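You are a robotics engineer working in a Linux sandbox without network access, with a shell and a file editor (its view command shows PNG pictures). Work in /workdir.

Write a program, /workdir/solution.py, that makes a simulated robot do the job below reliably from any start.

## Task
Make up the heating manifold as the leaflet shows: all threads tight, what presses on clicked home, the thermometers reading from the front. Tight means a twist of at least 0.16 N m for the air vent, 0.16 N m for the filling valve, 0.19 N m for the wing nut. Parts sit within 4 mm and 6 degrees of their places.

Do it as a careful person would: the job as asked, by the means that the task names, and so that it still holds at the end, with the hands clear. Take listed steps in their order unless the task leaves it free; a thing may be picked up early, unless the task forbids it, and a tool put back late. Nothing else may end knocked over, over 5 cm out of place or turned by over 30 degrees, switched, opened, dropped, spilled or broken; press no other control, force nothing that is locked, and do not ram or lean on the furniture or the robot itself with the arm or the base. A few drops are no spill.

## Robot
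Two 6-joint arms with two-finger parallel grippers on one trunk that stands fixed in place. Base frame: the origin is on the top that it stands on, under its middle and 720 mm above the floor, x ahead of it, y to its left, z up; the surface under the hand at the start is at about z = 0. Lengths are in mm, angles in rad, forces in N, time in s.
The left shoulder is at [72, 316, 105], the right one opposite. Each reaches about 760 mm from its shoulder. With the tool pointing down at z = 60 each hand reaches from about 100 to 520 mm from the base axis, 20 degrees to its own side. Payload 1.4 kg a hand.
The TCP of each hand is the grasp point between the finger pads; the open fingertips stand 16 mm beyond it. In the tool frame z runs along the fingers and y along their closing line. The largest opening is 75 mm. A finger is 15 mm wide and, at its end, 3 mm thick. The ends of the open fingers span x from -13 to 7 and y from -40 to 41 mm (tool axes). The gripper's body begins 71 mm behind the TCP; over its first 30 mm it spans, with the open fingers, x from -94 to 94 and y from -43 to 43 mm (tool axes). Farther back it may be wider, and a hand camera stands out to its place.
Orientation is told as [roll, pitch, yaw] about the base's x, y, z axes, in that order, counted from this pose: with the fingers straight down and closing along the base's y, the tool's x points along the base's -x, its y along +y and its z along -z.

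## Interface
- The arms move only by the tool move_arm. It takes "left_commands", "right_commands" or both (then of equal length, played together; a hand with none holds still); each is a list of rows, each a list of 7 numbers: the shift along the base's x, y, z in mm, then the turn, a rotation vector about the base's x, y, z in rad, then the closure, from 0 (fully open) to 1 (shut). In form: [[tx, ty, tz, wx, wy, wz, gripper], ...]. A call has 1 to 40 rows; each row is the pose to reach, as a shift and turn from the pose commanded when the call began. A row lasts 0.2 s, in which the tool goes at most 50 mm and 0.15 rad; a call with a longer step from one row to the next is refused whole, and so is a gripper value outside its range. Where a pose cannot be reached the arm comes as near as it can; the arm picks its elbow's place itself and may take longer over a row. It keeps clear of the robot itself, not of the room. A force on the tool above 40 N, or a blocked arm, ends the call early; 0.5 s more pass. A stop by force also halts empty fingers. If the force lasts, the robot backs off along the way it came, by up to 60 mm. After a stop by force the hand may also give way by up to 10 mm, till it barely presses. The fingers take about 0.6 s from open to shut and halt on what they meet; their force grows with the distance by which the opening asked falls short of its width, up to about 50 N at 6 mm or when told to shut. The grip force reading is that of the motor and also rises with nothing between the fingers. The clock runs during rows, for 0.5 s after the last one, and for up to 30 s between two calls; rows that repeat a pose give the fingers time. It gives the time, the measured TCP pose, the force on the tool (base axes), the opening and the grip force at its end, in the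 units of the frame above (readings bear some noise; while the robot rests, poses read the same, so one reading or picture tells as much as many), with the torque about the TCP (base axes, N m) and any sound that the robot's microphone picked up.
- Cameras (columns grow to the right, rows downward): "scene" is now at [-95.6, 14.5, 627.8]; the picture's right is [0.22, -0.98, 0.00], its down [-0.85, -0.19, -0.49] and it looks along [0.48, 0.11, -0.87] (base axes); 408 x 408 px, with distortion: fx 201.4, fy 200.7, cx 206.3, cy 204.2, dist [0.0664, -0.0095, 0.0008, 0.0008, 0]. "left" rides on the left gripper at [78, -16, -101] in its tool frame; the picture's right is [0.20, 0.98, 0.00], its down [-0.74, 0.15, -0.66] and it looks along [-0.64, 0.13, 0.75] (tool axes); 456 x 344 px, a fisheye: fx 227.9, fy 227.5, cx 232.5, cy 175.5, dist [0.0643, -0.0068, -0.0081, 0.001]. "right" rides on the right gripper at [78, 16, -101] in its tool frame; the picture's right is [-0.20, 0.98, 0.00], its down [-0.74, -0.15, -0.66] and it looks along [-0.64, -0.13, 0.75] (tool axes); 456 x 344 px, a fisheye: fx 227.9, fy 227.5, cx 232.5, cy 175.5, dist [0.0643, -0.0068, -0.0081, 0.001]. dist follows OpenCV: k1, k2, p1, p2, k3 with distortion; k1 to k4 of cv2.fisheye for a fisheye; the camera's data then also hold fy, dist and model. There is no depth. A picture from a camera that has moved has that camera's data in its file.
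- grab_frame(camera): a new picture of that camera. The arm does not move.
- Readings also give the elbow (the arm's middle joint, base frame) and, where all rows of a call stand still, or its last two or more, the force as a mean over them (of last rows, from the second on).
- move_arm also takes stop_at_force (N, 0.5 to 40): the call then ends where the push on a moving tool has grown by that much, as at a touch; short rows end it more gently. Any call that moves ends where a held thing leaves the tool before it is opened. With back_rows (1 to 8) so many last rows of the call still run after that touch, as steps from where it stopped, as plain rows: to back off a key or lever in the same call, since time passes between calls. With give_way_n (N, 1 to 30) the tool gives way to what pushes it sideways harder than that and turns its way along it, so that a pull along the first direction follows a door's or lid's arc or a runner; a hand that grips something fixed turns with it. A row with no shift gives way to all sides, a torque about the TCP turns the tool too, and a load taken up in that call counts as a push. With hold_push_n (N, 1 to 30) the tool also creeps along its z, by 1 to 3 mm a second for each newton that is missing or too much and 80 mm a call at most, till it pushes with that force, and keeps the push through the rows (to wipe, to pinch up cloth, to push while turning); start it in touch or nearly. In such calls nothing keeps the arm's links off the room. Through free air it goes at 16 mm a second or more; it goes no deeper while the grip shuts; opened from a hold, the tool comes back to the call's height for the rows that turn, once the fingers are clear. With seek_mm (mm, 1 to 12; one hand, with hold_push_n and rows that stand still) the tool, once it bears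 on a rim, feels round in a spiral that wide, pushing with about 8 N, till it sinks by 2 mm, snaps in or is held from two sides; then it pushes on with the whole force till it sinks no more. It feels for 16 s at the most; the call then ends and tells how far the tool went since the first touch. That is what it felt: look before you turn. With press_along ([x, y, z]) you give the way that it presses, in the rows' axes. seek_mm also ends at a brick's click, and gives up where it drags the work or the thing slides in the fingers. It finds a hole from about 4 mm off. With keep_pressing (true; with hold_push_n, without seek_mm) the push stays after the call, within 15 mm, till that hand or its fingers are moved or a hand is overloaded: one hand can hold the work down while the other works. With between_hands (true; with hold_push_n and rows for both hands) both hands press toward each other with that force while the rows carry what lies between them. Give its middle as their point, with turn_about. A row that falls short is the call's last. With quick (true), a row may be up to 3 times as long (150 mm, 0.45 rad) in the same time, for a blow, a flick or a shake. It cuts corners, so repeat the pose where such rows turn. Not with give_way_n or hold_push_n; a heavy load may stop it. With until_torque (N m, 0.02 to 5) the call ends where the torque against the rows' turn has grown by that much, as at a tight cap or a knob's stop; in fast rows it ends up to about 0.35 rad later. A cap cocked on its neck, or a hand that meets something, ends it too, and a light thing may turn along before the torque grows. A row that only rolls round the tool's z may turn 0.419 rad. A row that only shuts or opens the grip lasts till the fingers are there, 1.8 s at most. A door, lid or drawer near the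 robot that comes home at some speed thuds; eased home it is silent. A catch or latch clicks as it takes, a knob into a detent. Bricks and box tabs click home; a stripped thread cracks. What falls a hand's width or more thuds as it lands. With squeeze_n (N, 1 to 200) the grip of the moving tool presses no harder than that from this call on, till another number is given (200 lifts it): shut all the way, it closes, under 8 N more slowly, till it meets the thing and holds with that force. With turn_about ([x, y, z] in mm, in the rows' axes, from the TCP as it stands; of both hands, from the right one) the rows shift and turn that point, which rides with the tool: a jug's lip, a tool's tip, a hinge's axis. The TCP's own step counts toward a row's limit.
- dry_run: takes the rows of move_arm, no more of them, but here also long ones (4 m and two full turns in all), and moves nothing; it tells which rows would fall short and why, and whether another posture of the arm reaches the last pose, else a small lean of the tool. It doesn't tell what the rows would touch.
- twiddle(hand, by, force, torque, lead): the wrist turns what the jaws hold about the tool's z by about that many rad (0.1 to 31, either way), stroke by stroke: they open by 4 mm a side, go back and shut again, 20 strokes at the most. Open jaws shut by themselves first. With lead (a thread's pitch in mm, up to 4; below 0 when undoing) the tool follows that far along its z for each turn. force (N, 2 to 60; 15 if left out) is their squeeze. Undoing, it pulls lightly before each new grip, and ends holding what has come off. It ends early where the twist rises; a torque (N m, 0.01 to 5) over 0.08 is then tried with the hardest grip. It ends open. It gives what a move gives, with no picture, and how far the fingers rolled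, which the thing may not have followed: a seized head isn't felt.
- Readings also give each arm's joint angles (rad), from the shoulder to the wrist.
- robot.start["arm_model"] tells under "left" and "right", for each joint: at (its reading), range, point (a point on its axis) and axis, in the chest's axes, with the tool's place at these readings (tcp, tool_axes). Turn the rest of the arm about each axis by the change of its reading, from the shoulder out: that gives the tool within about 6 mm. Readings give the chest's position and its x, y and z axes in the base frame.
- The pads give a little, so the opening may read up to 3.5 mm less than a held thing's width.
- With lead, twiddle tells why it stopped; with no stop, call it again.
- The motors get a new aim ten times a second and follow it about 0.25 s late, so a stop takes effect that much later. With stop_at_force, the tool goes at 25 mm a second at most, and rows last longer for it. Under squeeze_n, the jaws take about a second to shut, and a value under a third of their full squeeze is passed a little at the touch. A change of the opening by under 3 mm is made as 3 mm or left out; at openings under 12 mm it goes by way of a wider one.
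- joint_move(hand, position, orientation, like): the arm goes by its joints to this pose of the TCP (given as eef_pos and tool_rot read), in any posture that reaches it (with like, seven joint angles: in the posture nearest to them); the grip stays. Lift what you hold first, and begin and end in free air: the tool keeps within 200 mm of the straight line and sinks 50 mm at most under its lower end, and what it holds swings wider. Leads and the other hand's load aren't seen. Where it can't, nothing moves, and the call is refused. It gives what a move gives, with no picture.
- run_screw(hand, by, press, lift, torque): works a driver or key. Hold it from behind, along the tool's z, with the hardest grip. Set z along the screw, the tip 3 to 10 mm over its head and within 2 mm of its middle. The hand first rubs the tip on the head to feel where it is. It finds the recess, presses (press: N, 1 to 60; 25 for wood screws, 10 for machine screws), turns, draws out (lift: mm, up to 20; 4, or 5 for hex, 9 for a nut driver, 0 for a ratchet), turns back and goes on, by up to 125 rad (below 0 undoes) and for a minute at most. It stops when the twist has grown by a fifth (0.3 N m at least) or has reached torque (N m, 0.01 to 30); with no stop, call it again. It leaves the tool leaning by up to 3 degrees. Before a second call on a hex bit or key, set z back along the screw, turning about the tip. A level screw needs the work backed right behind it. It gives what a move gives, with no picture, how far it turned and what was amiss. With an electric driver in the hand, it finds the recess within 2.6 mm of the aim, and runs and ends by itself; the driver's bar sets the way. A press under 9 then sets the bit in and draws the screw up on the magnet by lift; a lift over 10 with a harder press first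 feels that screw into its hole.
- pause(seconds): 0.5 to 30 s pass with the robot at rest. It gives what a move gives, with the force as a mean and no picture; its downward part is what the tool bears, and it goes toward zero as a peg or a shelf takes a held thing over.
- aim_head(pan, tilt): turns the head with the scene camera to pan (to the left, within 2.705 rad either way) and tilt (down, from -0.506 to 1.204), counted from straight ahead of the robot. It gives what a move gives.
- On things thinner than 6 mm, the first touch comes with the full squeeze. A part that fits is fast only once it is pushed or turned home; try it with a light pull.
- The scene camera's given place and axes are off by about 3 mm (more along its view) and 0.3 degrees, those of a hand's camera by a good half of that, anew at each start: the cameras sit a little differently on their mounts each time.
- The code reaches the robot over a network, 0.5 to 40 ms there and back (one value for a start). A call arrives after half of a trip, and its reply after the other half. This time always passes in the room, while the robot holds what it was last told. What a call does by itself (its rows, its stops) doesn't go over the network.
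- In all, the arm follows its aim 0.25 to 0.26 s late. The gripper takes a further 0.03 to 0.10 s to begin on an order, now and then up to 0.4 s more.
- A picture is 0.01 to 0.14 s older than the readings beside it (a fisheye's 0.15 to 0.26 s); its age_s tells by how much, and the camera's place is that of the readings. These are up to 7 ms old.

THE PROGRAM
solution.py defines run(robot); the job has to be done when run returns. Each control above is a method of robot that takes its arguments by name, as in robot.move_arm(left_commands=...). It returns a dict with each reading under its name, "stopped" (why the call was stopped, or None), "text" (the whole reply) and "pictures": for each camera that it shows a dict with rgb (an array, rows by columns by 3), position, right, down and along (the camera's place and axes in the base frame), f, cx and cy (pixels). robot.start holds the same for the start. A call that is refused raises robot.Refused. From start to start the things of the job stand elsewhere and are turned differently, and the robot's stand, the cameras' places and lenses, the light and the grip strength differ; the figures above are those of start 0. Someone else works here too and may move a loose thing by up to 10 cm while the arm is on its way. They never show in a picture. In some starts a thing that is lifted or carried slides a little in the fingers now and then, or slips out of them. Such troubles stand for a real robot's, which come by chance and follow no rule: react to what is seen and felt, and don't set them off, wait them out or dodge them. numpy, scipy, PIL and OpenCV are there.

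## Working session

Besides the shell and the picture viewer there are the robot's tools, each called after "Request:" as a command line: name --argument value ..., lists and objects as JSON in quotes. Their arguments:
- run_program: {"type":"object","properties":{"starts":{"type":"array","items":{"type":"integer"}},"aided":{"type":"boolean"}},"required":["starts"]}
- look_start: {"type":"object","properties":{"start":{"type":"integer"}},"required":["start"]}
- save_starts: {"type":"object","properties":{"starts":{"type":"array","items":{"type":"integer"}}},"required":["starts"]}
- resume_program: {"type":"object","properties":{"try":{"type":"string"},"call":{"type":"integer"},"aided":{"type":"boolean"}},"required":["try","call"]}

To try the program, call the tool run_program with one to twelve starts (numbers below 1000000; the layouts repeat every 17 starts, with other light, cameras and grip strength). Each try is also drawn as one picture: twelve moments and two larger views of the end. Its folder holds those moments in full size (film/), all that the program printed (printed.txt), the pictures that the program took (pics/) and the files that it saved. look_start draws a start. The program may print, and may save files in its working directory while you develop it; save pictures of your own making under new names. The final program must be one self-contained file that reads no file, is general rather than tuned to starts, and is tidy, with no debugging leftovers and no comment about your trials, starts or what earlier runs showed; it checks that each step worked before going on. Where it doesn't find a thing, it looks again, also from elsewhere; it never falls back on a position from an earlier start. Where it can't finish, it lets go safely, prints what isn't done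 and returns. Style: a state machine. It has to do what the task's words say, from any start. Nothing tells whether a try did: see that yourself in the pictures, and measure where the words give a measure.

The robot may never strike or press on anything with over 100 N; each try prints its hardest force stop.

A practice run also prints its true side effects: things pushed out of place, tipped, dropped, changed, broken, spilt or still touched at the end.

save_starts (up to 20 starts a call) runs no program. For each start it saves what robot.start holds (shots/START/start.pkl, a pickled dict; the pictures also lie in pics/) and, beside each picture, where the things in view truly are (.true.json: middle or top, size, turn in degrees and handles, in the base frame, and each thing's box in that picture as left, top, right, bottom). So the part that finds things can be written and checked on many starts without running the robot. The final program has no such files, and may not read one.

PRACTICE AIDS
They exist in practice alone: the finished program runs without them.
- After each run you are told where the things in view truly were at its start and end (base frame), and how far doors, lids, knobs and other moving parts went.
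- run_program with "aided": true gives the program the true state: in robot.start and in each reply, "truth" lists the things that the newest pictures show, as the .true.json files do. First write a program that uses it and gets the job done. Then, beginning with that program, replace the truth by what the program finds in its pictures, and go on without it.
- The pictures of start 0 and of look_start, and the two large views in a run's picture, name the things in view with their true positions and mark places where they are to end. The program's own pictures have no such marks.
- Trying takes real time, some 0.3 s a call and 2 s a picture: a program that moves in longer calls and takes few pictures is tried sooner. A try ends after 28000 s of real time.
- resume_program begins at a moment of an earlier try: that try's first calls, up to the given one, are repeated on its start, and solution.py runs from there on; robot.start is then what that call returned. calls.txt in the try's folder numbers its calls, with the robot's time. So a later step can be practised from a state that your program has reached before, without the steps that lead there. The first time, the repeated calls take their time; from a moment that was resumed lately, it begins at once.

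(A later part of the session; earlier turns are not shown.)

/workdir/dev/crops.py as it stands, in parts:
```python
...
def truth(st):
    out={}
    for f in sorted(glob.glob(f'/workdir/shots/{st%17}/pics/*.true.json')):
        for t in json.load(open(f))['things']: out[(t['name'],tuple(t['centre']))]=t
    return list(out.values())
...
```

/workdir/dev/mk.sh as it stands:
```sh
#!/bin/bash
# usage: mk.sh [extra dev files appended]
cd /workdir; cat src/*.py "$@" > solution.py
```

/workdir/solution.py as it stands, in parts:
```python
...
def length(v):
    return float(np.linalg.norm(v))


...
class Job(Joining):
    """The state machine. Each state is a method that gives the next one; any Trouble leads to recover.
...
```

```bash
            part.pose = part.settled(picture.pose[:3, 3], self.room.floor(part.middle))
        return True

    def locate(self, part, picture):
        """Measures a part and its loose neighbours in a picture from close by; says whether it may be there."""
        for other in self.room.loose():
            if other is not part and length(other.middle - part.middle) < 110:
                self.remeasure(other, picture, (9, 6, 4, 2.5, 2))
        return self.remeasure(part, picture, WIDE_SPANS, (35, 140) if part.place is None else ())

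    def forget(self, part, near):
        """Gives up a part that is not where it was thought to be; it is to be sought near this point."""
        self.room.parts.remove(part)
        self.trail = near
        if part.place is not None:
            part.place.part, part.place = None, None

    def take_hold(self, move):
        """Closes the fingers on the move's part."""
        arm, part, kind = move.arm, move.part, move.part.kind
        grasps, width = kind.grasps[kind.family == kind.family[move.number]], kind.widths[move.number]
        planned = part.pose @ kind.grasps[move.number]

        def nearest_grasp():
            grip = min(grasps, key=lambda G: length((part.pose @ G - planned)[:3, :3]))
            if kind.round or part.rest is kind.rests[0]:
                return grip
            tips = apply(part.pose @ grip, hand_balls(arm.hand, round(width))[:, :3])[:, 2].min() - self.room.floor(part.middle)
            return grip @ shift(z=np.clip(tips - 0.8, 0, 3))

        self.hover(arm, planned, HOVER, move.opening)
        if not self.locate(part, arm.look()) and not self.room.doubted(part):
            self.room.phantoms.append(part)
            self.forget(part, part.middle)
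            raise Trouble(f'the {kind.name} is not where it was')
        goal = part.pose @ nearest_grasp()
        if length(difference(goal, planned) / np.repeat([16, 0.3], 3)) > 1:
            raise Trouble(f'the {kind.name} lies otherwise than thought')
        arm.approach(goal, PAD, GRASP_SLACK, 7)
        self.remeasure(part, arm.look(), NARROW_SPANS)
        grip = nearest_grasp()
        goal = part.pose @ grip
        miss = arm.steer(goal, PAD, GRASP_SLACK)
        above = arm.lower(apply(goal, PAD)[2], PAD)
        off = difference(inverse(arm.tool()) @ goal, np.eye(4))
        arm.grip(0)
        log('  grip', kind.name, 'above', above, 'off', off, 'width', arm.width, 'of', width, 'loose', kind.loose[move.number])
        arm.firm = not kind.loose[move.number]
        if not (width - 6 if arm.firm else 4) < arm.width < width + 4:
            part.failures.append((arm.hand, goal))
            arm.grip(move.opening)
            arm.rise(HOVER)
            raise Trouble(f'the fingers did not close on the {kind.name} as they should')
        part.picture, part.views = None, []
        arm.load, arm.held = part, shift(off[0], 0, off[2]) @ spin(EY, off[4]) @ inverse(grip)

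    def measure_hold(self, arm, picture):
        """Measures how a firmly held load sits in the fingers, allowing that it has slid."""
        if arm.width < 3:
            raise Trouble(f'the {arm.load.kind.name} has slipped out of the fingers')
        if not arm.firm:
            return
        kind, to_camera = arm.load.kind, inverse(arm.mount)
        others = picture.hand + in_camera(picture, self.room.bodies())

        def fitted(T, give, spans):
            lever = apply(to_camera, PAD) - T[:3, 3]
            prior = information([give, 0.5, give, 0.012, give / 35, 0.012], to_camera[:3, :3], lever)
            twist = np.r_[0, 0, 0, T[:3, 2]] * 0.1 * (kind.joint == 'screw' and not kind.round)
            return fit_edges(picture, kind.shape, T, np.linalg.inv(np.linalg.inv(prior) + np.outer(twist, twist)), others, spans=spans)

        fit = first = fitted(to_camera @ arm.held, 1.5, (10, 7, 4, 2.5, 2))
        if fit.support < 0.65:
            slides = [shift(x, 0, z) @ shift(*PAD) @ spin(EY, turn) @ shift(*-PAD)
                      for turn in (0, -0.3, 0.3) for x in (0, -8, 8) for z in (-6, 0, 7, 14)]
            fits = sorted((fitted(to_camera @ slide @ arm.held, 6, (14, 9, 5)) for slide in slides), key=lambda f: -f.count)
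            fits = [fit] + [fitted(f.pose, 3, (7, 4, 2.5, 2)) for f in fits[:6]]
            fit = max(fits, key=lambda f: f.support ** 2 * f.count * (1.5 if f is first else 1))
        log('   hold', kind.name, 'sup', fit.support, 'first', first.support, 'n', fit.count, 'moved', difference(arm.mount @ fit.pose, arm.held), 'w', arm.width)
        if fit.support > (0.45 if fit is first else 0.6):
            arm.held = arm.mount @ inverse(picture.pose) @ dial_upright(arm.load, picture, picture.pose @ fit.pose)

    def carry(self, arm, targets, final, height):
        """Takes the load to this height over the best of the targets, and gives the number of that."""
        for _ in range(4):
            k, _ = self.planner.placing(arm, arm.load, targets, inverse(arm.held), arm.width, final, 60)
            if k is None:
                break
            try:
                self.hover(arm, targets[k] @ inverse(arm.held), height)
                return k
            except NoWay:
                continue
        raise NoWay(f'there is no room to set the {arm.load.kind.name} down')

    @staticmethod
    def let_go(arm, T):
        """Opens the fingers on a part that rests at T, and leaves it."""
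        arm.load.pose, arm.load = T, None
        arm.grip(arm.width + 16)
        arm.rise(HOVER)

    def lay_down(self, arm, stops):
        """Sets the load down on the bench in one of these poses, or near one."""
        part, random = arm.load, self.planner.random
        stops = np.array([shift(z=-apply(T, part.shape.corners)[:, 2].min()) @ T for T in stops])
        try:
            k = self.carry(arm, stops, False, 30)
        except NoWay:
            steps = random.uniform(-1, 1, (60, 6)) * (12, 12, 0, 0, 0, 0.15)
            stops = np.array([nudged(stops[random.integers(len(stops))], step) for step in steps])
            k = self.carry(arm, stops, False, 30)
        self.measure_hold(arm, arm.look())
        goal, point = stops[k] @ inverse(arm.held), arm.held[:3, 3]
        arm.approach(goal, point, REST_SLACK, 8)
        miss = arm.steer(goal, point, REST_SLACK)
        lowest = min(apply(arm.held, part.shape.corners), key=lambda p: arm.tool()[2, :3] @ p)
        above = arm.lower(-2.0, lowest)
        log('  set down', part.kind.name, 'miss', miss, 'above', above, 'F', arm.push, 'lean', angle_between(stops[k][:3, 2], EZ))
        part.pose, part.failures = arm.tool() @ arm.held, []
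        self.let_go(arm, part.settled(part.middle + EZ))
        self.locate(part, arm.look())
''')
sub('j_',"key=lambda p: arm.tool()[2, :3] @ p)","key=arm.tool()[2, :3].dot)")
sub('f_','''def reported_pose''','''class NoWay(Trouble):
    """A place can't be come at; the arm is still in free air."""


def reported_pose''')
sub('i_',"raise Trouble(f'the {arm.hand} arm has no clear way')","raise NoWay(f'the {arm.hand} arm has no clear way')")
sub('i_',"        self.sample, self.calibrated = {}, False\n","        self.sample, self.calibrated, self.trail = {}, False, np.zeros(3)\n")
sub('g_',"""        self.picture, self.pitch = picture, 3 if picture.fisheye else 1
        self.uv = np.stack(np.meshgrid(*[np.arange(0, n, self.pitch) for n in picture.size]), -1)
        self.rays = picture.rays(self.uv.reshape(-1, 2))
        self.open = picture.inside(self.uv)
        self.hide(picture.hand + in_camera(picture, bodies))
""","""        self.picture, self.pitch = picture, 3 if picture.fisheye else 1
        self.uv = np.stack(np.meshgrid(*[np.arange(0, n, self.pitch) for n in picture.size]), -1)
        self.open = picture.inside(self.uv)
        if bodies is not None:
            self.rays = picture.rays(self.uv.reshape(-1, 2))
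            self.hide(picture.hand + in_camera(picture, bodies))
""")
sub('g_','''which of them no known body accounts for."""''','''which of them none of the bodies accounts for.

    Without bodies it only serves to measure.
    """''')
open('/workdir/src/k_join.py','w').write('''

# -------------------------------------------------------------------------------------- joining parts

STROKE = np.array([spin(EZ, -0.1 * k) for k in range(45)])
STRAINED, TIGHT = 0.36, 0.6


def upright(T):
    return shift(*T[:3, 3]) @ spin(EZ, heading(T[:3, 0]))


class Joining(Handling):
    """Fitting parts to the manifold."""

    def __init__(self, robot):
        super().__init__(robot)
        self.built = None, None

    def manifold(self):
        """The shape of the plate with all that sits on it."""
        plate, mounted = self.room.plate, self.room.mounted()
        key = [part.pose.tobytes() for part in mounted]
        if key != self.built[0]:
            self.built = key, Shape([solid for body in [plate] + mounted
                                     for solid in moved(body.shape.solids, inverse(plate.pose) @ body.pose)], 4)
        return self.built[1]

    def shift_manifold(self, T):
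        """Takes note that the plate lies at T."""
        step = shift(z=-T[2, 3]) @ upright(T) @ inverse(self.room.plate.pose)
        log('   SHIFT', difference(step @ self.room.plate.pose, self.room.plate.pose))
        for body in [self.room.plate] + self.room.mounted():
            body.pose = step @ body.pose

    def find_manifold(self):
        """Looks with the head's camera whether the plate has been moved."""
        for arm in self.arms:
            self.park(arm)
        covered = any(part.kind.name == 'blue bar' for part in self.room.mounted())
        key = (-BAR_X, 140, BAR_Z + BLOCK_TOP) if covered else (-BAR_X, 60, PLATE_TOP)
        found = self.find_fixture(self.head_sweep(0.0, []), self.manifold(), key, BLUE, [15, 15, 2, 0.005, 0.005, 0.1],
                                  (5, 3, 2, 1.5), 0.55)
        if found is not None and length(difference(found.pose, self.room.plate.pose) / np.repeat([8, 0.04], 3)) > 1:
            self.shift_manifold(found.pose)

    def sight_place(self, picture, place):
        """Where the picture shows this place to be, in the frame of the arm's readings; None if it can't be made out."""
        room, arm = self.room, picture.arm
        hand = picture.hand + ([] if arm.load is None else [(arm.load.shape, inverse(arm.mount) @ arm.held)])
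        others = hand + in_camera(picture, [body for body in room.bodies(room.plate) if body.place is None])
        T = inverse(picture.pose) @ room.plate.pose
        starts = [T] + [T @ shift(*step) for step in np.vstack([np.eye(3), -np.eye(3)]) * 7]
        prior = information([5] * 3 + [0.015] * 3, lever=-T[:3, 3])
        fit = fit_widely(picture, self.manifold(), starts, prior, others, WIDE_SPANS, T, 0.7)
        off = difference(picture.pose @ fit.pose, room.plate.pose)
        log('   manifold sup', fit.support, 'n', fit.count, 'off', off)
        if fit.support < 0.45 or fit.count < 60:
            return None
        if fit.support > 0.6 and fit.count > 150 and (length(off[:2]) > 6 or abs(off[5]) > 0.025):
            self.shift_manifold(picture.pose @ fit.pose)
        if place.base is None:
            return picture.pose @ fit.pose @ place.local
        bar = place.base.part
        T = fit.pose @ inverse(room.plate.pose) @ bar.pose
        around = hand + [(body.shape, T @ inverse(bar.pose) @ body.pose) for body in room.bodies(bar)]
        prior = information([1.5, 1.5, 0.4, 0.002, 0.01, 0.006], T[:3, :3])
        fit = fit_edges(picture, bar.shape, T, prior, around, spans=(4, 2.5, 2))
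        log('   base sup', fit.support, 'n', fit.count, 'off', difference(inverse(T) @ fit.pose, np.eye(4)))
        return picture.pose @ (fit.pose if fit.support > 0.5 else T) @ place.local

    def sight_seat(self, arm, place):
        """Takes a picture and measures the load and its seat in it."""
        picture = arm.look()
        self.measure_hold(arm, picture)
        seen = self.sight_place(picture, place)
        if seen is None and place.seen is None:
            raise Unseen('the manifold cannot be made out')
        place.seen = place.seen if seen is None else seen @ place.turn
        log('   SEEN', difference(arm.tool() @ arm.held, place.seen), 'view', heading(picture.pose[:3, 2]) - heading(self.room.plate.pose[:3, 0]))

    @staticmethod
    def above(arm, place):
        """How far the load is above its seat."""
        return (arm.tool() @ arm.held - place.seen)[2, 3]

    def entered(self, arm, place):
        """Looks whether the load has gone onto its seat, rather than resting on the rim."""
        self.sight_seat(arm, place)
        return self.above(arm, place) < (4 if place.kind.joint == 'lay' else place.kind.entry - 2.5)

    def put_on(self, arm, place):
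        """Brings the load over its seat and lowers it on, feeling for the way where it lands on the rim."""
        kind, place.seen, arm.heard = place.kind, None, ''
        place.turn = kind.turns[self.carry(arm, place.pose(self.room.plate) @ kind.turns, True, kind.entry + 22)]
        slack = np.array([0.5, 0.5, 2, 0.025, 0.025, 0.5 if len(kind.turns) > 2 else 0.012 if kind.dial else 0.008])

        def over_rim(aside=(0, 0)):
            return shift(*aside, kind.entry - 1) @ place.seen @ inverse(arm.held)

        def lower():
            foot = arm.held[:3, 3]
            if kind.entry < 10 or arm.lower(place.seen[2, 3] + kind.entry - 9, foot) < 4:
                arm.lower(place.seen[2, 3] - 2, foot)
            log('  lowered', difference(arm.tool() @ arm.held, place.seen), 'F', arm.push)

        self.sight_seat(arm, place)
        arm.approach(over_rim(), arm.held[:3, 3], slack, 9)
        for attempt in range(6):
            aside = 1.2 * (attempt > 1) * np.array([cos(2.4 * attempt), sin(2.4 * attempt)])
            for _ in range(3):
                self.sight_seat(arm, place)
                start = arm.correction(over_rim(aside), arm.held[:3, 3], slack)[1]
                miss = arm.steer(over_rim(aside), arm.held[:3, 3], slack)
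                log('  steered', miss, 'from', start)
                if length(miss[:2]) < 1.2 and length(start[:2]) < 4:
                    break
            lower()
            if self.entered(arm, place):
                return
            miss = (place.seen - arm.tool() @ arm.held)[:2, 3]
            if length(miss) < 5:
                arm.scrub(arm.held[:3, 3], 2.0 + 0.3 * attempt, 0.015 * (len(kind.turns) < 3 and not kind.dial), heading(miss))
                lower()
                if self.entered(arm, place):
                    return
            arm.rise(max(kind.entry + 9 - self.above(arm, place), 6))
        raise Trouble(f'the {kind.name} does not go onto its place')

    def press_home(self, arm, place):
        """Presses the load till it snaps; says whether it is home."""
        for most in (28, 32, 35):
            if arm.snapped():
                break
            arm.bear_down(arm.held[:3, 3], most)
            if not self.entered(arm, place) and not arm.snapped():
                place.part.place = place.part = None
                raise Trouble(f'the {place.kind.name} sits on the rim')
        return arm.snapped()

    def strokes(self, arm, T, grips):
        """For a part at T and each grasp: the postures of a clockwise stroke, and how many of them can be reached."""
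        q = arm.joints((T @ STROKE)[None] @ grips[:, None])
        smooth = np.abs(np.diff(q, axis=1, prepend=q[:, :1])).max(2) < 0.4
        return q, np.cumprod((leeway(q) > 0.06) & (q[..., 2] > 0.5) & smooth, 1).sum(1)

    def clear_part(self, arm, part, q, opening):
        """How many of these postures, from the first on, leave the hand clear of all but the part."""
        return int(np.cumprod(self.room.clearance(arm, q, opening, part) > 1.5).sum())

    def stroke(self, arm, T, push, pace):
        """Turns the load, which stands at T, clockwise as far as the wrist goes, pace at a time, or till it is tight.

        Gives the angle, and whether it has come tight.
        """
        grip = inverse(T) @ arm.tool()
        (q,), (count,) = self.strokes(arm, T, grip[None])
        limit, point = 0.1 * (self.clear_part(arm, arm.load, q[:count], arm.width) - 1), apply(inverse(grip), 10 * EZ)
        angle, strained, rec = 0.0, 0, []
        while angle < limit and strained < 4 and not (strained > 1 and arm.twist > TIGHT):
            end = min(limit, angle + (0.04 if strained else pace))
            tools = np.array([T @ spin(EZ, -a) @ grip for a in np.linspace(angle, end, math.ceil((end - angle) / 0.11) + 1)])
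            q = arm.joints(tools)
            ways = np.tanh(np.diff(q, axis=0) / (0.04 * (end - angle) / (len(q) - 1)))
            arm.send([arm.aim_for(p, way) + arm.lead(p, -push * EZ, point) for p, way in zip(q[1:], ways)], rest=1)
            angle, lag = end, difference(arm.tool(), tools[-1])[5]
            strained = strained + 1 if arm.twist > STRAINED or lag > 0.06 else 0
            rec.append('%d/%d' % (lag * 1000, arm.twist * 100))
        log('   stroke', angle, 'of', limit, 'lag/M', ' '.join(rec), 'w', arm.width, arm.heard)
        tight = strained > 3 or strained > 1 and arm.twist > TIGHT
        arm.send([arm.aim_for(arm.q, 0)], rest=2)
        return angle, tight

    def wind_back(self, arm, T):
        """Lets go of the load, which stands at T, turns the hand back and takes hold of it again."""
        part, kind, old = arm.load, arm.load.kind, inverse(T) @ arm.tool()
        usable = np.nonzero(~kind.loose & (kind.grasps[:, 2, 2] < -0.85))[0]
        grips, opening = kind.grasps[usable], min(kind.size[:2].max() + 24, OPEN)
        q, count = self.strokes(arm, T, grips)
        merit = (np.minimum(count, 38) - 30 * (1 + grips[:, 2, 2]) - 8 * np.ptp(q[:, :25, :3], axis=1).sum(1)
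                 - 14 * (kind.widths[usable] < kind.widths[0]) - 50 * (count < 5))
        for k in np.argsort(-merit)[:12]:
            back = (heading(grips[k][:3, 1]) - heading(old[:3, 1]) + 0.8) % (2 * pi) - 0.8
            rest = difference(spin(EZ, -back) @ grips[k], old)
            path = arm.joints(np.array([shift(z=min(8, 60 * t)) @ T @ spin(EZ, t * back) @ nudged(old, t * rest)
                                        for t in np.linspace(0, 1, 14)[1:]]))
            if leeway(path).min() > 0 and self.clear_part(arm, part, np.r_[path, q[k, :1]], opening) > len(path):
                break
        else:
            raise Trouble(f'there is no room to turn the {kind.name}')
        arm.load, part.pose = None, T
        arm.grip(opening)
        arm.follow(path)
        arm.steer(T @ grips[k], PAD, GRASP_SLACK, 4)
        arm.lower(apply(T @ grips[k], PAD)[2], PAD)
        arm.grip(0)
        log('   regrip back %.2f tilt %.2f' % (back, math.acos(-grips[k][2, 2])), difference(arm.tool(), T @ grips[k]), 'w', arm.width)
        if abs(arm.width - kind.widths[usable[k]] + 1) > 5:
            raise Trouble(f'the fingers did not close on the {kind.name} as they should')
        arm.load, arm.held = part, inverse(arm.tool()) @ T

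    def screw_home(self, arm, place):
        """Turns the load, stroke by stroke, till it is tight; says whether it is."""
        def standing():
            T = upright(arm.tool() @ arm.held)
            return shift(*(place.seen - T)[:2, 3]) @ T

        total, low = 0.0, 0.0
        for number in range(40):
            height = self.above(arm, place)
            pace = 0.7 if height > 4 and number else 0.3 if place.kind.round else 0.2
            angle, tight = self.stroke(arm, standing(), 6 if number < 2 else 2, pace)
            if not self.entered(arm, place) and number == 0:
                place.part.place = place.part = None
                raise Trouble(f'the {place.kind.name} sits on the rim')
            total, low = total + angle, low + angle * (height < 2)
            log('   turned', total, 'above', self.above(arm, place), 'tight', tight)
            if tight and self.above(arm, place) < 3 or low > 25:
                return tight
            self.wind_back(arm, standing())
        return False

    def measure_seated(self, part, picture):
        """How a part that has been left on the manifold lies, relative to its place; None if it isn't made out there."""
        room, place = self.room, part.place
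        seen = self.sight_place(picture, place)
        seen = inverse(picture.pose) @ (place.seen if seen is None else seen @ place.turn)
        to_camera = seen @ inverse(place.pose(room.plate) @ place.turn)
        others = picture.hand + [(body.shape, to_camera @ body.pose) for body in room.bodies(part)]
        starts = [to_camera @ shift(z=z) @ part.pose for z in (0, 4, place.kind.entry)]
        fit = fit_widely(picture, part.shape, starts, information([3, 3, 3, 0.05, 0.05, 0.05]), others, (8, 5, 3, 2, 2))
        T = inverse(picture.pose @ seen) @ dial_upright(part, picture, picture.pose @ fit.pose)
        log('   seated', part.kind.name, 'sup', fit.support, 'n', fit.count, 'off', difference(place.turn @ T, place.turn))
        return T if fit.support > 0.4 and fit.count > 10 else None
''')
sub('f_','''def reported_pose''','''class Unseen(Trouble):
    """The manifold is not where it was thought to be."""


def reported_pose''')
sub('d_',"def fit_widely(picture, shape, starts, prior, others, spans, anchor=None):","def fit_widely(picture, shape, starts, prior, others, spans, anchor=None, enough=0.85):")
sub('d_',"best.support > 0.85 and","best.support > enough and")
sub('d_',", anchor=None, riders=()):",", anchor=None):")
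sub('d_',"""    prior is the information matrix of the step from anchor to the result. others stand still in the camera's
    axes and riders move with the shape; both only hide edges or lie behind them.
""","""    prior is the information matrix of the step from anchor to the result. others only hide edges or lie behind them.
""")
sub('d_',"""        around = list(others) + [(s, T @ P) for s, P in riders]
        index, normal, inner, outer, density = outline(picture, shape, T, around, ground)""","""        index, normal, inner, outer, density = outline(picture, shape, T, list(others), ground)""")
open('/workdir/src/l_job.py','w').write('''

# --------------------------------------------------------------------------------------------- the job

MOST_TRIES, MOST_SETBACKS = 14, 90


class Job(Joining):
    """The state machine. Each state is a method that gives the next one; any Trouble leads to recover.

    survey -> clear -> choose -> pick -> offer -> fasten -> check -> choose ... -> finish
    A part that is in the way, or can't be fitted as it lies, goes by set_down; one that is not found is sought in search.
    """

    def __init__(self, robot):
        super().__init__(robot)
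        self.places = leaflet_places()
        self.place = self.move = self.trouble = None
        self.setbacks, self.in_a_row, self.shifts, self.searched = 0, 0, 0, False

    def run(self, state=None):
        state = state or self.survey
        while state is not None:
            try:
                log('STATE', state.__name__)
                state = state()
            except (Trouble, self.robot.Refused) as trouble:
                say('trouble:', trouble)
                log('TROUBLE', trouble)
                self.trouble, self.setbacks, self.in_a_row = trouble, self.setbacks + 1, self.in_a_row + 1
                state = self.recover if self.setbacks < MOST_SETBACKS and self.in_a_row < 8 else self.finish

    def survey(self):
        self.take_stock()
        return self.clear

    def clear(self):
        """Moves parts away from where the bars will overhang the plate."""
        room = self.room
        for part in room.loose() * (not room.mounted()):
            margin = 8 if 'bar' in part.kind.name or part.kind is self.places[0].kind else 32
            if part.merit > 0.2 and self.shifts < 10 and room.from_bars(apply(part.pose, part.kind.hull)).min() < margin:
                self.place = next(place for place in self.places if place.kind is part.kind)
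                self.move, self.shifts = self.planner.plan(part, self.place.pose(room.plate), 1), self.shifts + 1
                log('CLEAR', part.kind.name, part.middle, self.move and self.move.cost)
                if self.move is not None:
                    return self.pick
        return self.choose

    def choose(self):
        """Takes up the leaflet's next step and plans the next move for it."""
        room = self.room
        place = next((place for place in self.places if not place.done and place.tries < MOST_TRIES), None)
        if place is None or place.base is not None and not place.base.done:
            return self.finish
        if place is not self.place:
            self.planner.barred, self.searched = [], False
        self.place, self.in_a_row = place, 0
        place.tries += 1
        parts = [place.part] if place.part else sorted(room.loose(place.kind), key=lambda part: -part.merit)
        parts = [part for part in parts if part.merit > 0.2] or parts[:self.searched]
        self.move = None
        for part in sorted(parts, key=lambda part: length(part.middle - room.plate.pose[:3, 3]) - 400 * min(part.merit, 0.5)):
            move = self.planner.plan(part, place.pose(room.plate))
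            if move is not None and (self.move is None or move.cost < self.move.cost):
                self.move = move
            if self.move is not None and self.move.cost < REGRASP_COST + 2:
                break
        if self.move is not None:
            m = self.move
            log('PLAN', place.label, m.part.middle, 'merit', m.part.merit, m.arm.hand, 'cost', m.cost, 'final', m.stops is None, 'tilt', angle_between((m.part.pose @ m.part.kind.grasps[m.number])[:3, 2], -EZ))
            return self.pick
        log('NO PLAN', place.label, [part.middle for part in parts])
        self.planner.barred = []
        for part in parts:
            if part.place is None:
                self.forget(part, part.middle)
        return self.search

    def search(self):
        self.look_for(self.place.kind, self.trail)
        self.searched = True
        self.place.tries += 2 * (not self.room.loose(self.place.kind))
        return self.choose

    def pick(self):
        arm, part = self.move.arm, self.move.part
        self.take_hold(self.move)
        self.in_a_row = 0
        if part.place is not None:
            arm.heard = ''
            self.sight_seat(arm, self.place)
            return self.fasten
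        arm.rise(HOVER)
        self.measure_hold(arm, arm.look())
        return self.offer if self.move.stops is None else self.set_down

    def set_down(self):
        self.lay_down(self.move.arm, self.move.stops)
        return self.clear

    def offer(self):
        self.put_on(self.move.arm, self.place)
        self.place.part, self.move.part.place = self.move.part, self.place
        return self.fasten

    def fasten(self):
        arm, place = self.move.arm, self.place
        if place.kind.joint == 'lay':
            place.fast = True
        else:
            place.fast = self.press_home(arm, place) if place.kind.joint == 'press' else self.screw_home(arm, place)
        self.let_go(arm, self.left_at(arm))
        return self.check

    def left_at(self, arm):
        """Where the load stands on its place."""
        place = self.place
        turn = heading((inverse(place.seen) @ arm.tool() @ arm.held)[:3, 0]) * (place.kind.joint == 'screw')
        return shift(z=max(0, self.above(arm, place)) * (not place.fast)) @ place.pose(self.room.plate) @ place.turn @ spin(EZ, turn)

    def check(self):
        """Looks at the part that has just been left on the manifold, and decides whether the step is done."""
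        place, part = self.place, self.place.part
        seat = place.pose(self.room.plate) @ place.turn
        T = self.measure_seated(part, self.move.arm.look())
        if T is not None and place.kind.joint == 'lay':
            place.fast = length(T[:3, 3]) < 4.5 and angle_between(T[:3, 2], EZ) < 0.1
        if place.fast:
            place.done = True
            if T is not None and not place.kind.round:
                part.pose = seat @ shift(*T[:2, 3] * ('bar' in place.label)) @ spin(EZ, heading(T[:3, 0]))
            say('done:', place.label)
            log('DONE', place.label)
        elif T is None:
            self.forget(part, part.middle)
        else:
            part.pose = seat @ T
            if place.kind.joint == 'lay' or T[2, 3] > place.kind.entry - 2:
                part.place = place.part = None
            place.tries += 2
        return self.choose

    def recover(self):
        """Frees the arms after a setback, and goes on from what the hand then holds."""
        for arm in self.arms:
            part, place = arm.load, self.place
            if part is not None and part.place is not None:
                if self.above(arm, place) < place.kind.entry - 1 or arm.width < 3:
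                    place.fast = arm.snapped()
                    part.pose, arm.load = self.left_at(arm), None
                else:
                    part.place = place.part = None
            if arm.load is None and place is not None and place.part is not None and arm is self.move.arm and not place.done:
                arm.back_off(HOVER, max(arm.opening, place.kind.widths[0] + 16))
                return self.check
            if arm.adrift:
                arm.back_off(30, 0 if arm.load else max(arm.opening, arm.width + 16))
            if arm.load is not None and arm.width < 3:
                self.forget(part, arm.tool()[:3, 3])
                arm.load = None
        if not self.calibrated:
            return self.survey
        if isinstance(self.trouble, Unseen):
            self.planner.barred.append((self.move.arm, self.move.arm.q))
            self.find_manifold()
        if self.move is None or self.move.arm.load is None:
            return self.clear
        if self.move.stops is None and self.in_a_row < 2 and not isinstance(self.trouble, NoWay):
            return self.offer
        self.move.stops = self.refuges(self.move.part)
        return self.set_down

    def refuges(self, part):
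        """Poses on the bench in which the load would lie as it did when it was taken up."""
        T = part.settled(part.middle + EZ)
        stops = self.planner.stations(part, [shift(*-T[:2, 3]) @ T])[0][0]
        if self.in_a_row > 3:
            self.planner.barred = []
        return np.r_[stops, T[None]] if self.room.from_bars(T[:3, 3]) > 40 else stops

    def finish(self):
        """Takes the hands clear, with nothing in them, and says what is not done."""
        for arm in self.arms:
            try:
                if arm.load is not None and arm.load.place is None:
                    self.lay_down(arm, self.refuges(arm.load))
                elif arm.load is not None or arm.adrift:
                    arm.load = None
                    arm.back_off(HOVER, arm.width + 16)
                self.park(arm)
            except (Trouble, self.robot.Refused) as trouble:
                say('trouble:', trouble)
        undone = [place.label for place in self.places if not place.done]
        say('not done: ' + ', '.join(undone) if undone else 'the manifold is made up')


def run(robot):
    Job(robot).run()
''')
# ---- dev
between('dev/logger.py','def dump(b)','def checkpoint','''def dump(b):
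    r = b.room
    return dict(plate=r.plate and r.plate.pose, leaflet=r.leaflet and r.leaflet.pose, parts=[(p.kind.name, p.pose, p.merit, p.place and p.place.label, any(p is a.load for a in b.arms)) for p in r.parts],
                arms=[(a.error, a.mount, a.sense, a.q) for a in b.arms], place=b.place and b.place.label)
''')
between('dev/logger.py','CK = None',None,'''CK = None
def SKIP(b): return ()
_choose, _survey = Job.choose, Job.survey
def survey(b):
    s = _survey(b); pickle.dump(dump(b), open('state.pkl', 'wb'))
    log('SURVEYED', ' '.join('%s(%d,%d)%.2f' % (p.kind.name.split()[-1][:5], *p.middle[:2], p.merit) for p in b.room.parts))
    skip = SKIP(b); b.places = [p for p in b.places if not any(w in p.label for w in skip)]; log('SKIP', skip); b.ck = -1
    return s
def choose(b):
    n = sum(p.done for p in b.places)
    if n != getattr(b, 'ck', -1): b.ck = n; b.built = None, None; checkpoint(b)
    return _choose(b)
Job.choose, Job.survey = choose, survey
def run(robot):
    b = restore(Spy(robot), CK) if CK else Job(Spy(robot)); _ROB['dump'] = lambda: dump(b); state = b.choose if CK else None
    for _ in range(6):
        try: b.run(state); break
        except Exception:
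            log('EXCEPTION', traceback.format_exc()); b.trouble = None; b.in_a_row += 2; state = b.recover
            if b.place: b.place.tries += 7
    log('END', [p.label for p in b.places if not p.done], 'setbacks', b.setbacks)
''')
between('dev/fake.py',"        a.sense=np.clip(a.sense+(q-a.q)","        for t in s.things:\n            if t.hand==h: t.pose","""        q0=a.q;a.sense=np.clip(a.sense+(q-a.q)/PLAY,-1,1);a.q=q;a.cmd=T;a.moment=np.zeros(3)
        for t in s.things:
            if t.hand==h:
                P=inverse(s.plate)@a.tool()@t.held;pl=min((p for p in leaflet_places() if p.kind is t.kind),key=lambda p:length((p.pose(Body(None,np.eye(4)))-P)[:2,3]));S=pl.pose(Body(None,np.eye(4)));off=length((S-P)[:2,3])
                if off<12:
                    t.inside=getattr(t,'inside',False) and P[2,3]<S[2,3]+t.kind.entry or off<1.3
                    if t.inside and t.kind.joint=='screw': t.turned=getattr(t,'turned',0)-wrap(heading((a.tool()@t.held)[:3,0])-heading(t.pose[:3,0]));a.moment[2]=.7*(t.turned>8)
                    fl=S[2,3]+(t.kind.entry if not t.inside else max(0,5-getattr(t,'turned',0)) if t.kind.joint=='screw' else 0)
                    if t.inside and t.kind.joint=='press' and P[2,3]<fl-15: s.heard='snap'
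                    for _ in range(3):
                        pen=fl-(inverse(s.plate)@a.tool()@t.held)[2,3]
                        if pen>0: a.q=a.q+np.eye(6)[1]*pen/a.sink(a.q,t.held[:3,3])
                    if t.inside and P[2,3]<fl+1:
                        for _ in range(2): a.q=a.q+np.r_[0,0,0,np.linalg.lstsq(a.rates(a.q,t.held[:3,3])[:2,3:5],(s.plate@S-a.tool()@t.held)[:2,3],rcond=None)[0],0]
        tool=a.tool()
""")
sub('dev/fake.py',"        s.clock=time.process_time();return o","        if getattr(s,'heard',None): o['heard']=s.heard;s.heard=None\n        s.clock=time.process_time();return o")
sub('dev/fake.py',"if n not in KINDS: continue","if n not in KINDS: continue\n        if 'thermo' in n: t['yaw']+=90")
sub('dev/fake.py',"k.rests[1] if","k.rests[-1] if")
between('dev/p1.py','def goals','def test','''def goals(plate): return [(p.kind.name,p.pose(Body(None,plate))) for p in leaflet_places()]
''')
sub('dev/p1.py',"G=part.kind.grasps[m.number];i,c=b.planner.placing(m.arm,part,m.targets,G,part.kind.widths[m.number],m.final)","m.final=m.stops is None;m.targets=goal@part.kind.turns if m.final else np.array([shift(z=-apply(T,part.shape.corners)[:,2].min())@T for T in m.stops]);G=part.kind.grasps[m.number];i,c=b.planner.placing(m.arm,part,m.targets,G,part.kind.widths[m.number],m.final)")
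sub('dev/p1.py',"NOPLACE';break\n","NOPLACE';break\n            i=m.targets[i]\n")
sub('dev/p1.py',"    out=[]\n","    out=['shadow: '+' '.join('%s %d'%(p.kind.name,d) for p in room.parts for d in [room.from_bars(apply(p.pose,p.kind.hull)).min()] if d<32)]\n")
EOF
PYTHONPATH=dev python3 /tmp/e2.py && dev/mk.sh dev/logger.py && (timeout 570 python3 dev/fake.py 0 > /tmp/f0.txt 2>&1 &) ; cd dev && timeout 500 python3 p1.py 14:4 11:10
```

```text
14:4
shadow: red thermometer 0 flow meter 0
control unit (599,215) | l 13.9 t12>12L (130,100) | r 0.3 t7>7 0s
red bar (233,105) | r 1.9 t14>14 0s
blue bar (192,-487) | r 1.4 t30>29 0s
clamp (447,-459) | r 0.0 t0>0 0s
clamp (571,-471) | r 0.3 t22>22 0s
wing nut (470,-631) | r 6.4 t45>37 (405,-549) | r 0.1 t0>0 2s
wing nut (736,191) FAIL 0s
flow meter (331,337) | l 13.7 t0>0 (305,350) | l 9.9 t37>45 (209,150) | r 0.4 t22>22 1s
flow meter (375,243) | r 3.4 t37>37 0s
flow meter (332,72) | l 21.6 t9>9L (205,75) | l 9.5 t37>45 (209,75) | r 0.3 t7>7 3s
flow meter (331,151) | r 0.4 t22>22 0s
actuator (159,-272) | r 6.0 t38>52 (230,-200) | r 0.1 t7>7 1s
actuator (382,-657) | r 10.0 t6>6 (380,-550) | r 5.8 t38>52 (380,-550) | r 0.1 t7>7 1s
actuator (538,-347) | r 9.5 t27>52 (479,-425) | r 0.1 t7>7 1s
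actuator (248,-611) | r 6.1 t45>37 (230,-549) | r 0.1 t7>7 1s
red thermometer (451,55) | l 0.7 t22>22 0s
blue thermometer (445,145) | l 0.2 t7>7 0s
filling valve (446,226) | l 5.8 t45>45 (255,125) | r 0.1 t0>0 0s
air vent (504,131) | l 9.7 t33>52 (254,125) | r 0.3 t0>0 0s
11:10
shadow: red thermometer 29 blue thermometer 10 flow meter 0
control unit (416,276) | l 4.9 t0>0 (180,-25) | r 0.3 t7>7 0s
red bar (195,215) | r 2.9 t22>22 0s
blue bar (255,-375) | r 2.2 t14>14 0s
clamp (491,-410) | r 0.0 t7>7 0s
clamp (166,-385) | r 0.0 t7>7 0s
wing nut (675,-569) | r 26.0 t48>48L (480,-425) | r 6.5 t45>37 (279,-450) | r 0.1 t0>0 3s
wing nut (757,203) FAIL 0s
flow meter (327,58) | r 0.4 t14>14 0s
flow meter (336,141) | r 0.4 t22>22 0s
flow meter (352,325) | l 4.6 t0>0 (255,125) | r 0.3 t7>7 1s
flow meter (384,156) | r 1.0 t22>22 0s
actuator (362,-399) | r 9.8 t0>0 (255,-450) | r 5.8 t38>52 (255,-450) | r 0.1 t7>7 2s
actuator (345,-630) | r 6.2 t45>37 (304,-550) | r 0.1 t7>7 1s
actuator (392,-489) | r 5.8 t38>52 (405,-500) | r 0.1 t7>7 1s
actuator (557,-345) | r 7.8 t47>37 (479,-425) | r 0.1 t7>7 1s
red thermometer (491,96) | l 0.5 t14>14 0s
blue thermometer (411,81) | l 0.2 t7>7 0s
filling valve (490,263) | l 8.5 t33>52 (253,150) | r 0.2 t0>0 1s
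air vent (562,97) | l 11.1 t29>29 (480,250) | l 6.0 t45>45 (255,125) | r 0.3 t0>0 1s
```

```bash
cd /workdir && sleep 240; cat /tmp/f0.txt | tail -40; grep -c . v/f0/log.txt; grep -A8 "EXCEPTION" v/f0/log.txt | head -30
```

```text
   FAKE: took clamp off -0.2
   FAKE: left hand -2.0 into fixture at t=1353
   FAKE: left hand -2.0 into fixture at t=1353
   FAKE: left hand -2.0 into fixture at t=1353
   FAKE: left hand -2.0 into fixture at t=1353
   FAKE: left hand -2.0 into fixture at t=1353
   FAKE: left hand -2.0 into fixture at t=1354
   FAKE: left hand -2.0 into fixture at t=1354
   FAKE: left hand -2.0 into fixture at t=1355
   FAKE: left hand -2.0 into fixture at t=1355
   FAKE: left hand -2.0 into fixture at t=1355
   FAKE: left hand -2.0 into fixture at t=1355
   FAKE: left hand -2.0 into fixture at t=1355
   FAKE: left hand -2.0 into fixture at t=1356
   FAKE: left hand -2.0 into fixture at t=1356
   FAKE: left hand -2.0 into fixture at t=1356
   FAKE: left hand -2.0 into fixture at t=1360
   FAKE: let go clamp at [  9.4 112.4  25.8] tilt 0.01 yaw -3.14
done: left clamp
   FAKE: took wing nut off -1.3
   FAKE: let go wing nut at [ -22.2 -280.8   -4.6] tilt 0.11 yaw 1.61
   FAKE: took wing nut off 2.0
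trouble: the manifold cannot be made out
trouble: the manifold cannot be made out
   FAKE: let go wing nut at [-270.7 -157.3   -3.7] tilt 0.02 yaw -3.10
   FAKE: took wing nut off 0.2
trouble: the manifold cannot be made out
trouble: the manifold cannot be made out
   FAKE: let go wing nut at [ -73.7 -605.4   -5.5] tilt 0.02 yaw -2.05
   FAKE: took wing nut off -1.7
trouble: the manifold cannot be made out
trouble: the manifold cannot be made out
   FAKE: let go wing nut at [ -73.8 -603.4   -5.8] tilt 0.04 yaw 0.55
   FAKE: took wing nut off -2.2
trouble: the manifold cannot be made out
trouble: the manifold cannot be made out
   FAKE: let go wing nut at [ -74.2 -603.3   -5.5] tilt 0.03 yaw 0.55
   FAKE: took wing nut off 0.3
trouble: the manifold cannot be made out
trouble: the manifold cannot be made out
652
```

```bash
cd /workdir && cat > /tmp/y.py <<'EOF'
import sys; sys.path.insert(0,'/workdir/dev')
from crops import truth
for st in range(17):
    try: print(st,[(t['name'][:7],round(t['yaw'])) for t in truth(st) if 'unit' in t['name'] or 'bar' in t['name']],end='; ')
    except Exception as e: print(st,e)
EOF
python3 /tmp/y.py
```

```text
0 [('red-end', -78), ('blue-en', -93), ('control', -169)]; 1 [('red-end', -84), ('blue-en', -90), ('control', 51)]; 2 [('red-end', -90), ('blue-en', 90), ('control', 165)]; 3 [('red-end', -100), ('blue-en', -91), ('control', -9)]; 4 [('red-end', 85), ('blue-en', -170), ('control', -107)]; 5 [('red-end', 92), ('blue-en', -79), ('control', 104)]; 6 [('red-end', 82), ('blue-en', -101), ('control', 116)]; 7 [('red-end', 85), ('blue-en', -86), ('control', 120)]; 8 [('red-end', -95), ('blue-en', -91), ('control', -86)]; 9 [('red-end', 100), ('blue-en', -84), ('control', 40)]; 10 [('red-end', 107), ('blue-en', -90), ('control', -84)];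 11 [('red-end', 82), ('blue-en', -89), ('control', -80)]; 12 [('red-end', 96), ('blue-en', -91), ('control', -59)]; 13 [('red-end', -90), ('blue-en', -90), ('control', 62)]; 14 [('red-end', -86), ('blue-en', 93), ('control', -85)]; 15 [('red-end', -98), ('blue-en', -92), ('control', 163)]; 16 [('red-end', -97), ('blue-en', -84), ('control', -51)]; 
```

```bash
cd /workdir && pkill -f fake.py; grep -v "into" /tmp/f0.txt | head -40; grep -n "PLAN\|TROUBLE\|SHIFT\|DONE" v/f0/log.txt | cut -c1-150 | head -24
```

```text
   FAKE: took clamp off -0.8
   FAKE: let go clamp at [   0.7 -331.6   -6.5] tilt 0.01 yaw 1.06
   FAKE: took clamp off -0.9
   FAKE: let go clamp at [  76.3 -306.2   -7.2] tilt 0.03 yaw -2.09
   FAKE: took red thermometer off -0.4
   FAKE: let go red thermometer at [  1.1 295.8  -5.2] tilt 0.02 yaw 1.55
   FAKE: took flow meter off 0.5
   FAKE: let go flow meter at [-173.3  123.1   -4.6] tilt 0.03 yaw -1.48
   FAKE: took flow meter off 0.1
   FAKE: let go flow meter at [-97.2 321.1  -3.4] tilt 0.02 yaw -2.58
   FAKE: took flow meter off -0.2
   FAKE: let go flow meter at [ 48.8 420.3  -7.5] tilt 0.04 yaw -1.05
   FAKE: took control unit off -0.6
   FAKE: let go control unit at [116.4  -1.1  11.8] tilt 0.02 yaw 3.14
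done: control unit
   FAKE: took red bar off 0.1
   FAKE: let go red bar at [68.  -9.3  3.2] tilt 0.01 yaw -0.00
done: red bar
   FAKE: took blue bar off -1.2
trouble: the manifold cannot be made out
trouble: there is no room to set the blue bar down
   FAKE: let go blue bar at [-261.8 -638.2   12.3] tilt 0.09 yaw 2.53
   FAKE: took blue bar off 0.8
   FAKE: let go blue bar at [-24.2  31.5  17.5] tilt 0.06 yaw 0.00
done: blue bar
   FAKE: took clamp off -1.4
trouble: the manifold cannot be made out
trouble: there is no room to set the clamp down
   FAKE: let go clamp at [  74.  -307.2   -6.6] tilt 0.02 yaw -2.09
   FAKE: took clamp off 0.8
trouble: the manifold cannot be made out
trouble: there is no room to set the clamp down
   FAKE: let go clamp at [  68.6 -309.1   -9.2] tilt 0.04 yaw -2.09
   FAKE: took clamp off -0.9
trouble: the manifold cannot be made out
trouble: there is no room to set the clamp down
   FAKE: let go clamp at [  25.9 -553.5   -7.4] tilt 0.04 yaw 1.05
   FAKE: took clamp off -0.8
   FAKE: let go clamp at [-221.3 -132.9   -4.3] tilt 0.03 yaw 0.54
   FAKE: took clamp off 1.1
98: 448 333 PLAN control unit [575 375 16.5] merit 0.979 left cost 1.1 final True tilt 0.393
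125: 479 358 DONE control unit
128: 479 358 PLAN red bar [202 432 26.1] merit 0.874 left cost 3.29 final True tilt 0.131
171: 581 413    SHIFT [1.3 6.0 0.0|0.000 0.000 0.000]
190: 633 437 DONE red bar
193: 633 437 PLAN blue bar [107 13.4 25.9] merit 0.904 right cost 1.41 final True tilt 0.393
202: 657 452 TROUBLE the manifold cannot be made out
205: 667 459 TROUBLE there is no room to set the blue bar down
213: 696 474 PLAN blue bar [140 -583 26.3] merit 0.904 right cost 1.48 final True tilt 0.522
243: 803 516 DONE blue bar
246: 803 516 PLAN right clamp [477 -251 9.41] merit 0.949 right cost 0.034 final True tilt 0.128
256: 818 527 TROUBLE the manifold cannot be made out
259: 827 534 TROUBLE there is no room to set the clamp down
268: 839 542 PLAN right clamp [474 -252 9.35] merit 0.949 right cost 0.167 final True tilt 0.004
278: 851 554 TROUBLE the manifold cannot be made out
281: 859 561 TROUBLE there is no room to set the clamp down
290: 871 569 PLAN right clamp [469 -255 9.8] merit 0.949 right cost 0.302 final True tilt 0.389
300: 886 582 TROUBLE the manifold cannot be made out
303: 895 589 TROUBLE there is no room to set the clamp down
312: 907 597 PLAN right clamp [401 -277 9.46] merit 0.949 right cost 4.83 final False tilt 0.006
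326: 936 617 PLAN right clamp [179 -78.5 9.28] merit 0.949 left cost 0.307 final True tilt 0.396
336: 963 633 TROUBLE the manifold cannot be made out
339: 974 640 TROUBLE there is no room to set the clamp down
347: 990 649 PLAN right clamp [131 -94.9 9.18] merit 0.949 left cost 0.591 final True tilt 0.26
```

```bash
cd /workdir && ls shots | tr '\n' ' ' && cat > dev/sk.py <<'EOF'
"""sk.py CAP st:group ... -> writes dev/x_skip.py"""
import sys,pickle
G=dict(A=('flow','actuator','thermo','valve','vent'),B=('unit','clamp','nut','thermo','valve','vent'),C=('unit','clamp','nut','flow','actuator'),D=('nut',),F=())
M={}
for a in sys.argv[2:]:
    st,g=a.split(':');s=pickle.load(open(f'/workdir/shots/{st}/start.pkl','rb'));M[tuple(round(v) for v in s['left_eef_pos'])]=G[g]
open('/workdir/dev/x_skip.py','w').write(f'''
_M = {M!r}
def SKIP(b): return next((v for k, v in _M.items() if length(np.array(k) - b.robot.start['left_eef_pos']) < 3), ())
_choose2 = Job.choose
def choose(b): return b.finish if _ROB['t'] > {sys.argv[1]} else _choose2(b)
Job.choose = choose
''')
EOF
python3 dev/sk.py 1700 0:A 1:B 2:C 3:A 4:B 5:C 6:A 7:B 8:C && dev/mk.sh dev/logger.py dev/x_skip.py && python3 -c "import ast;ast.parse(open('solution.py').read())"
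```

```text
0 1 10 11 12 13 14 15 16 2 3 4 5 6 7 8 9 
```

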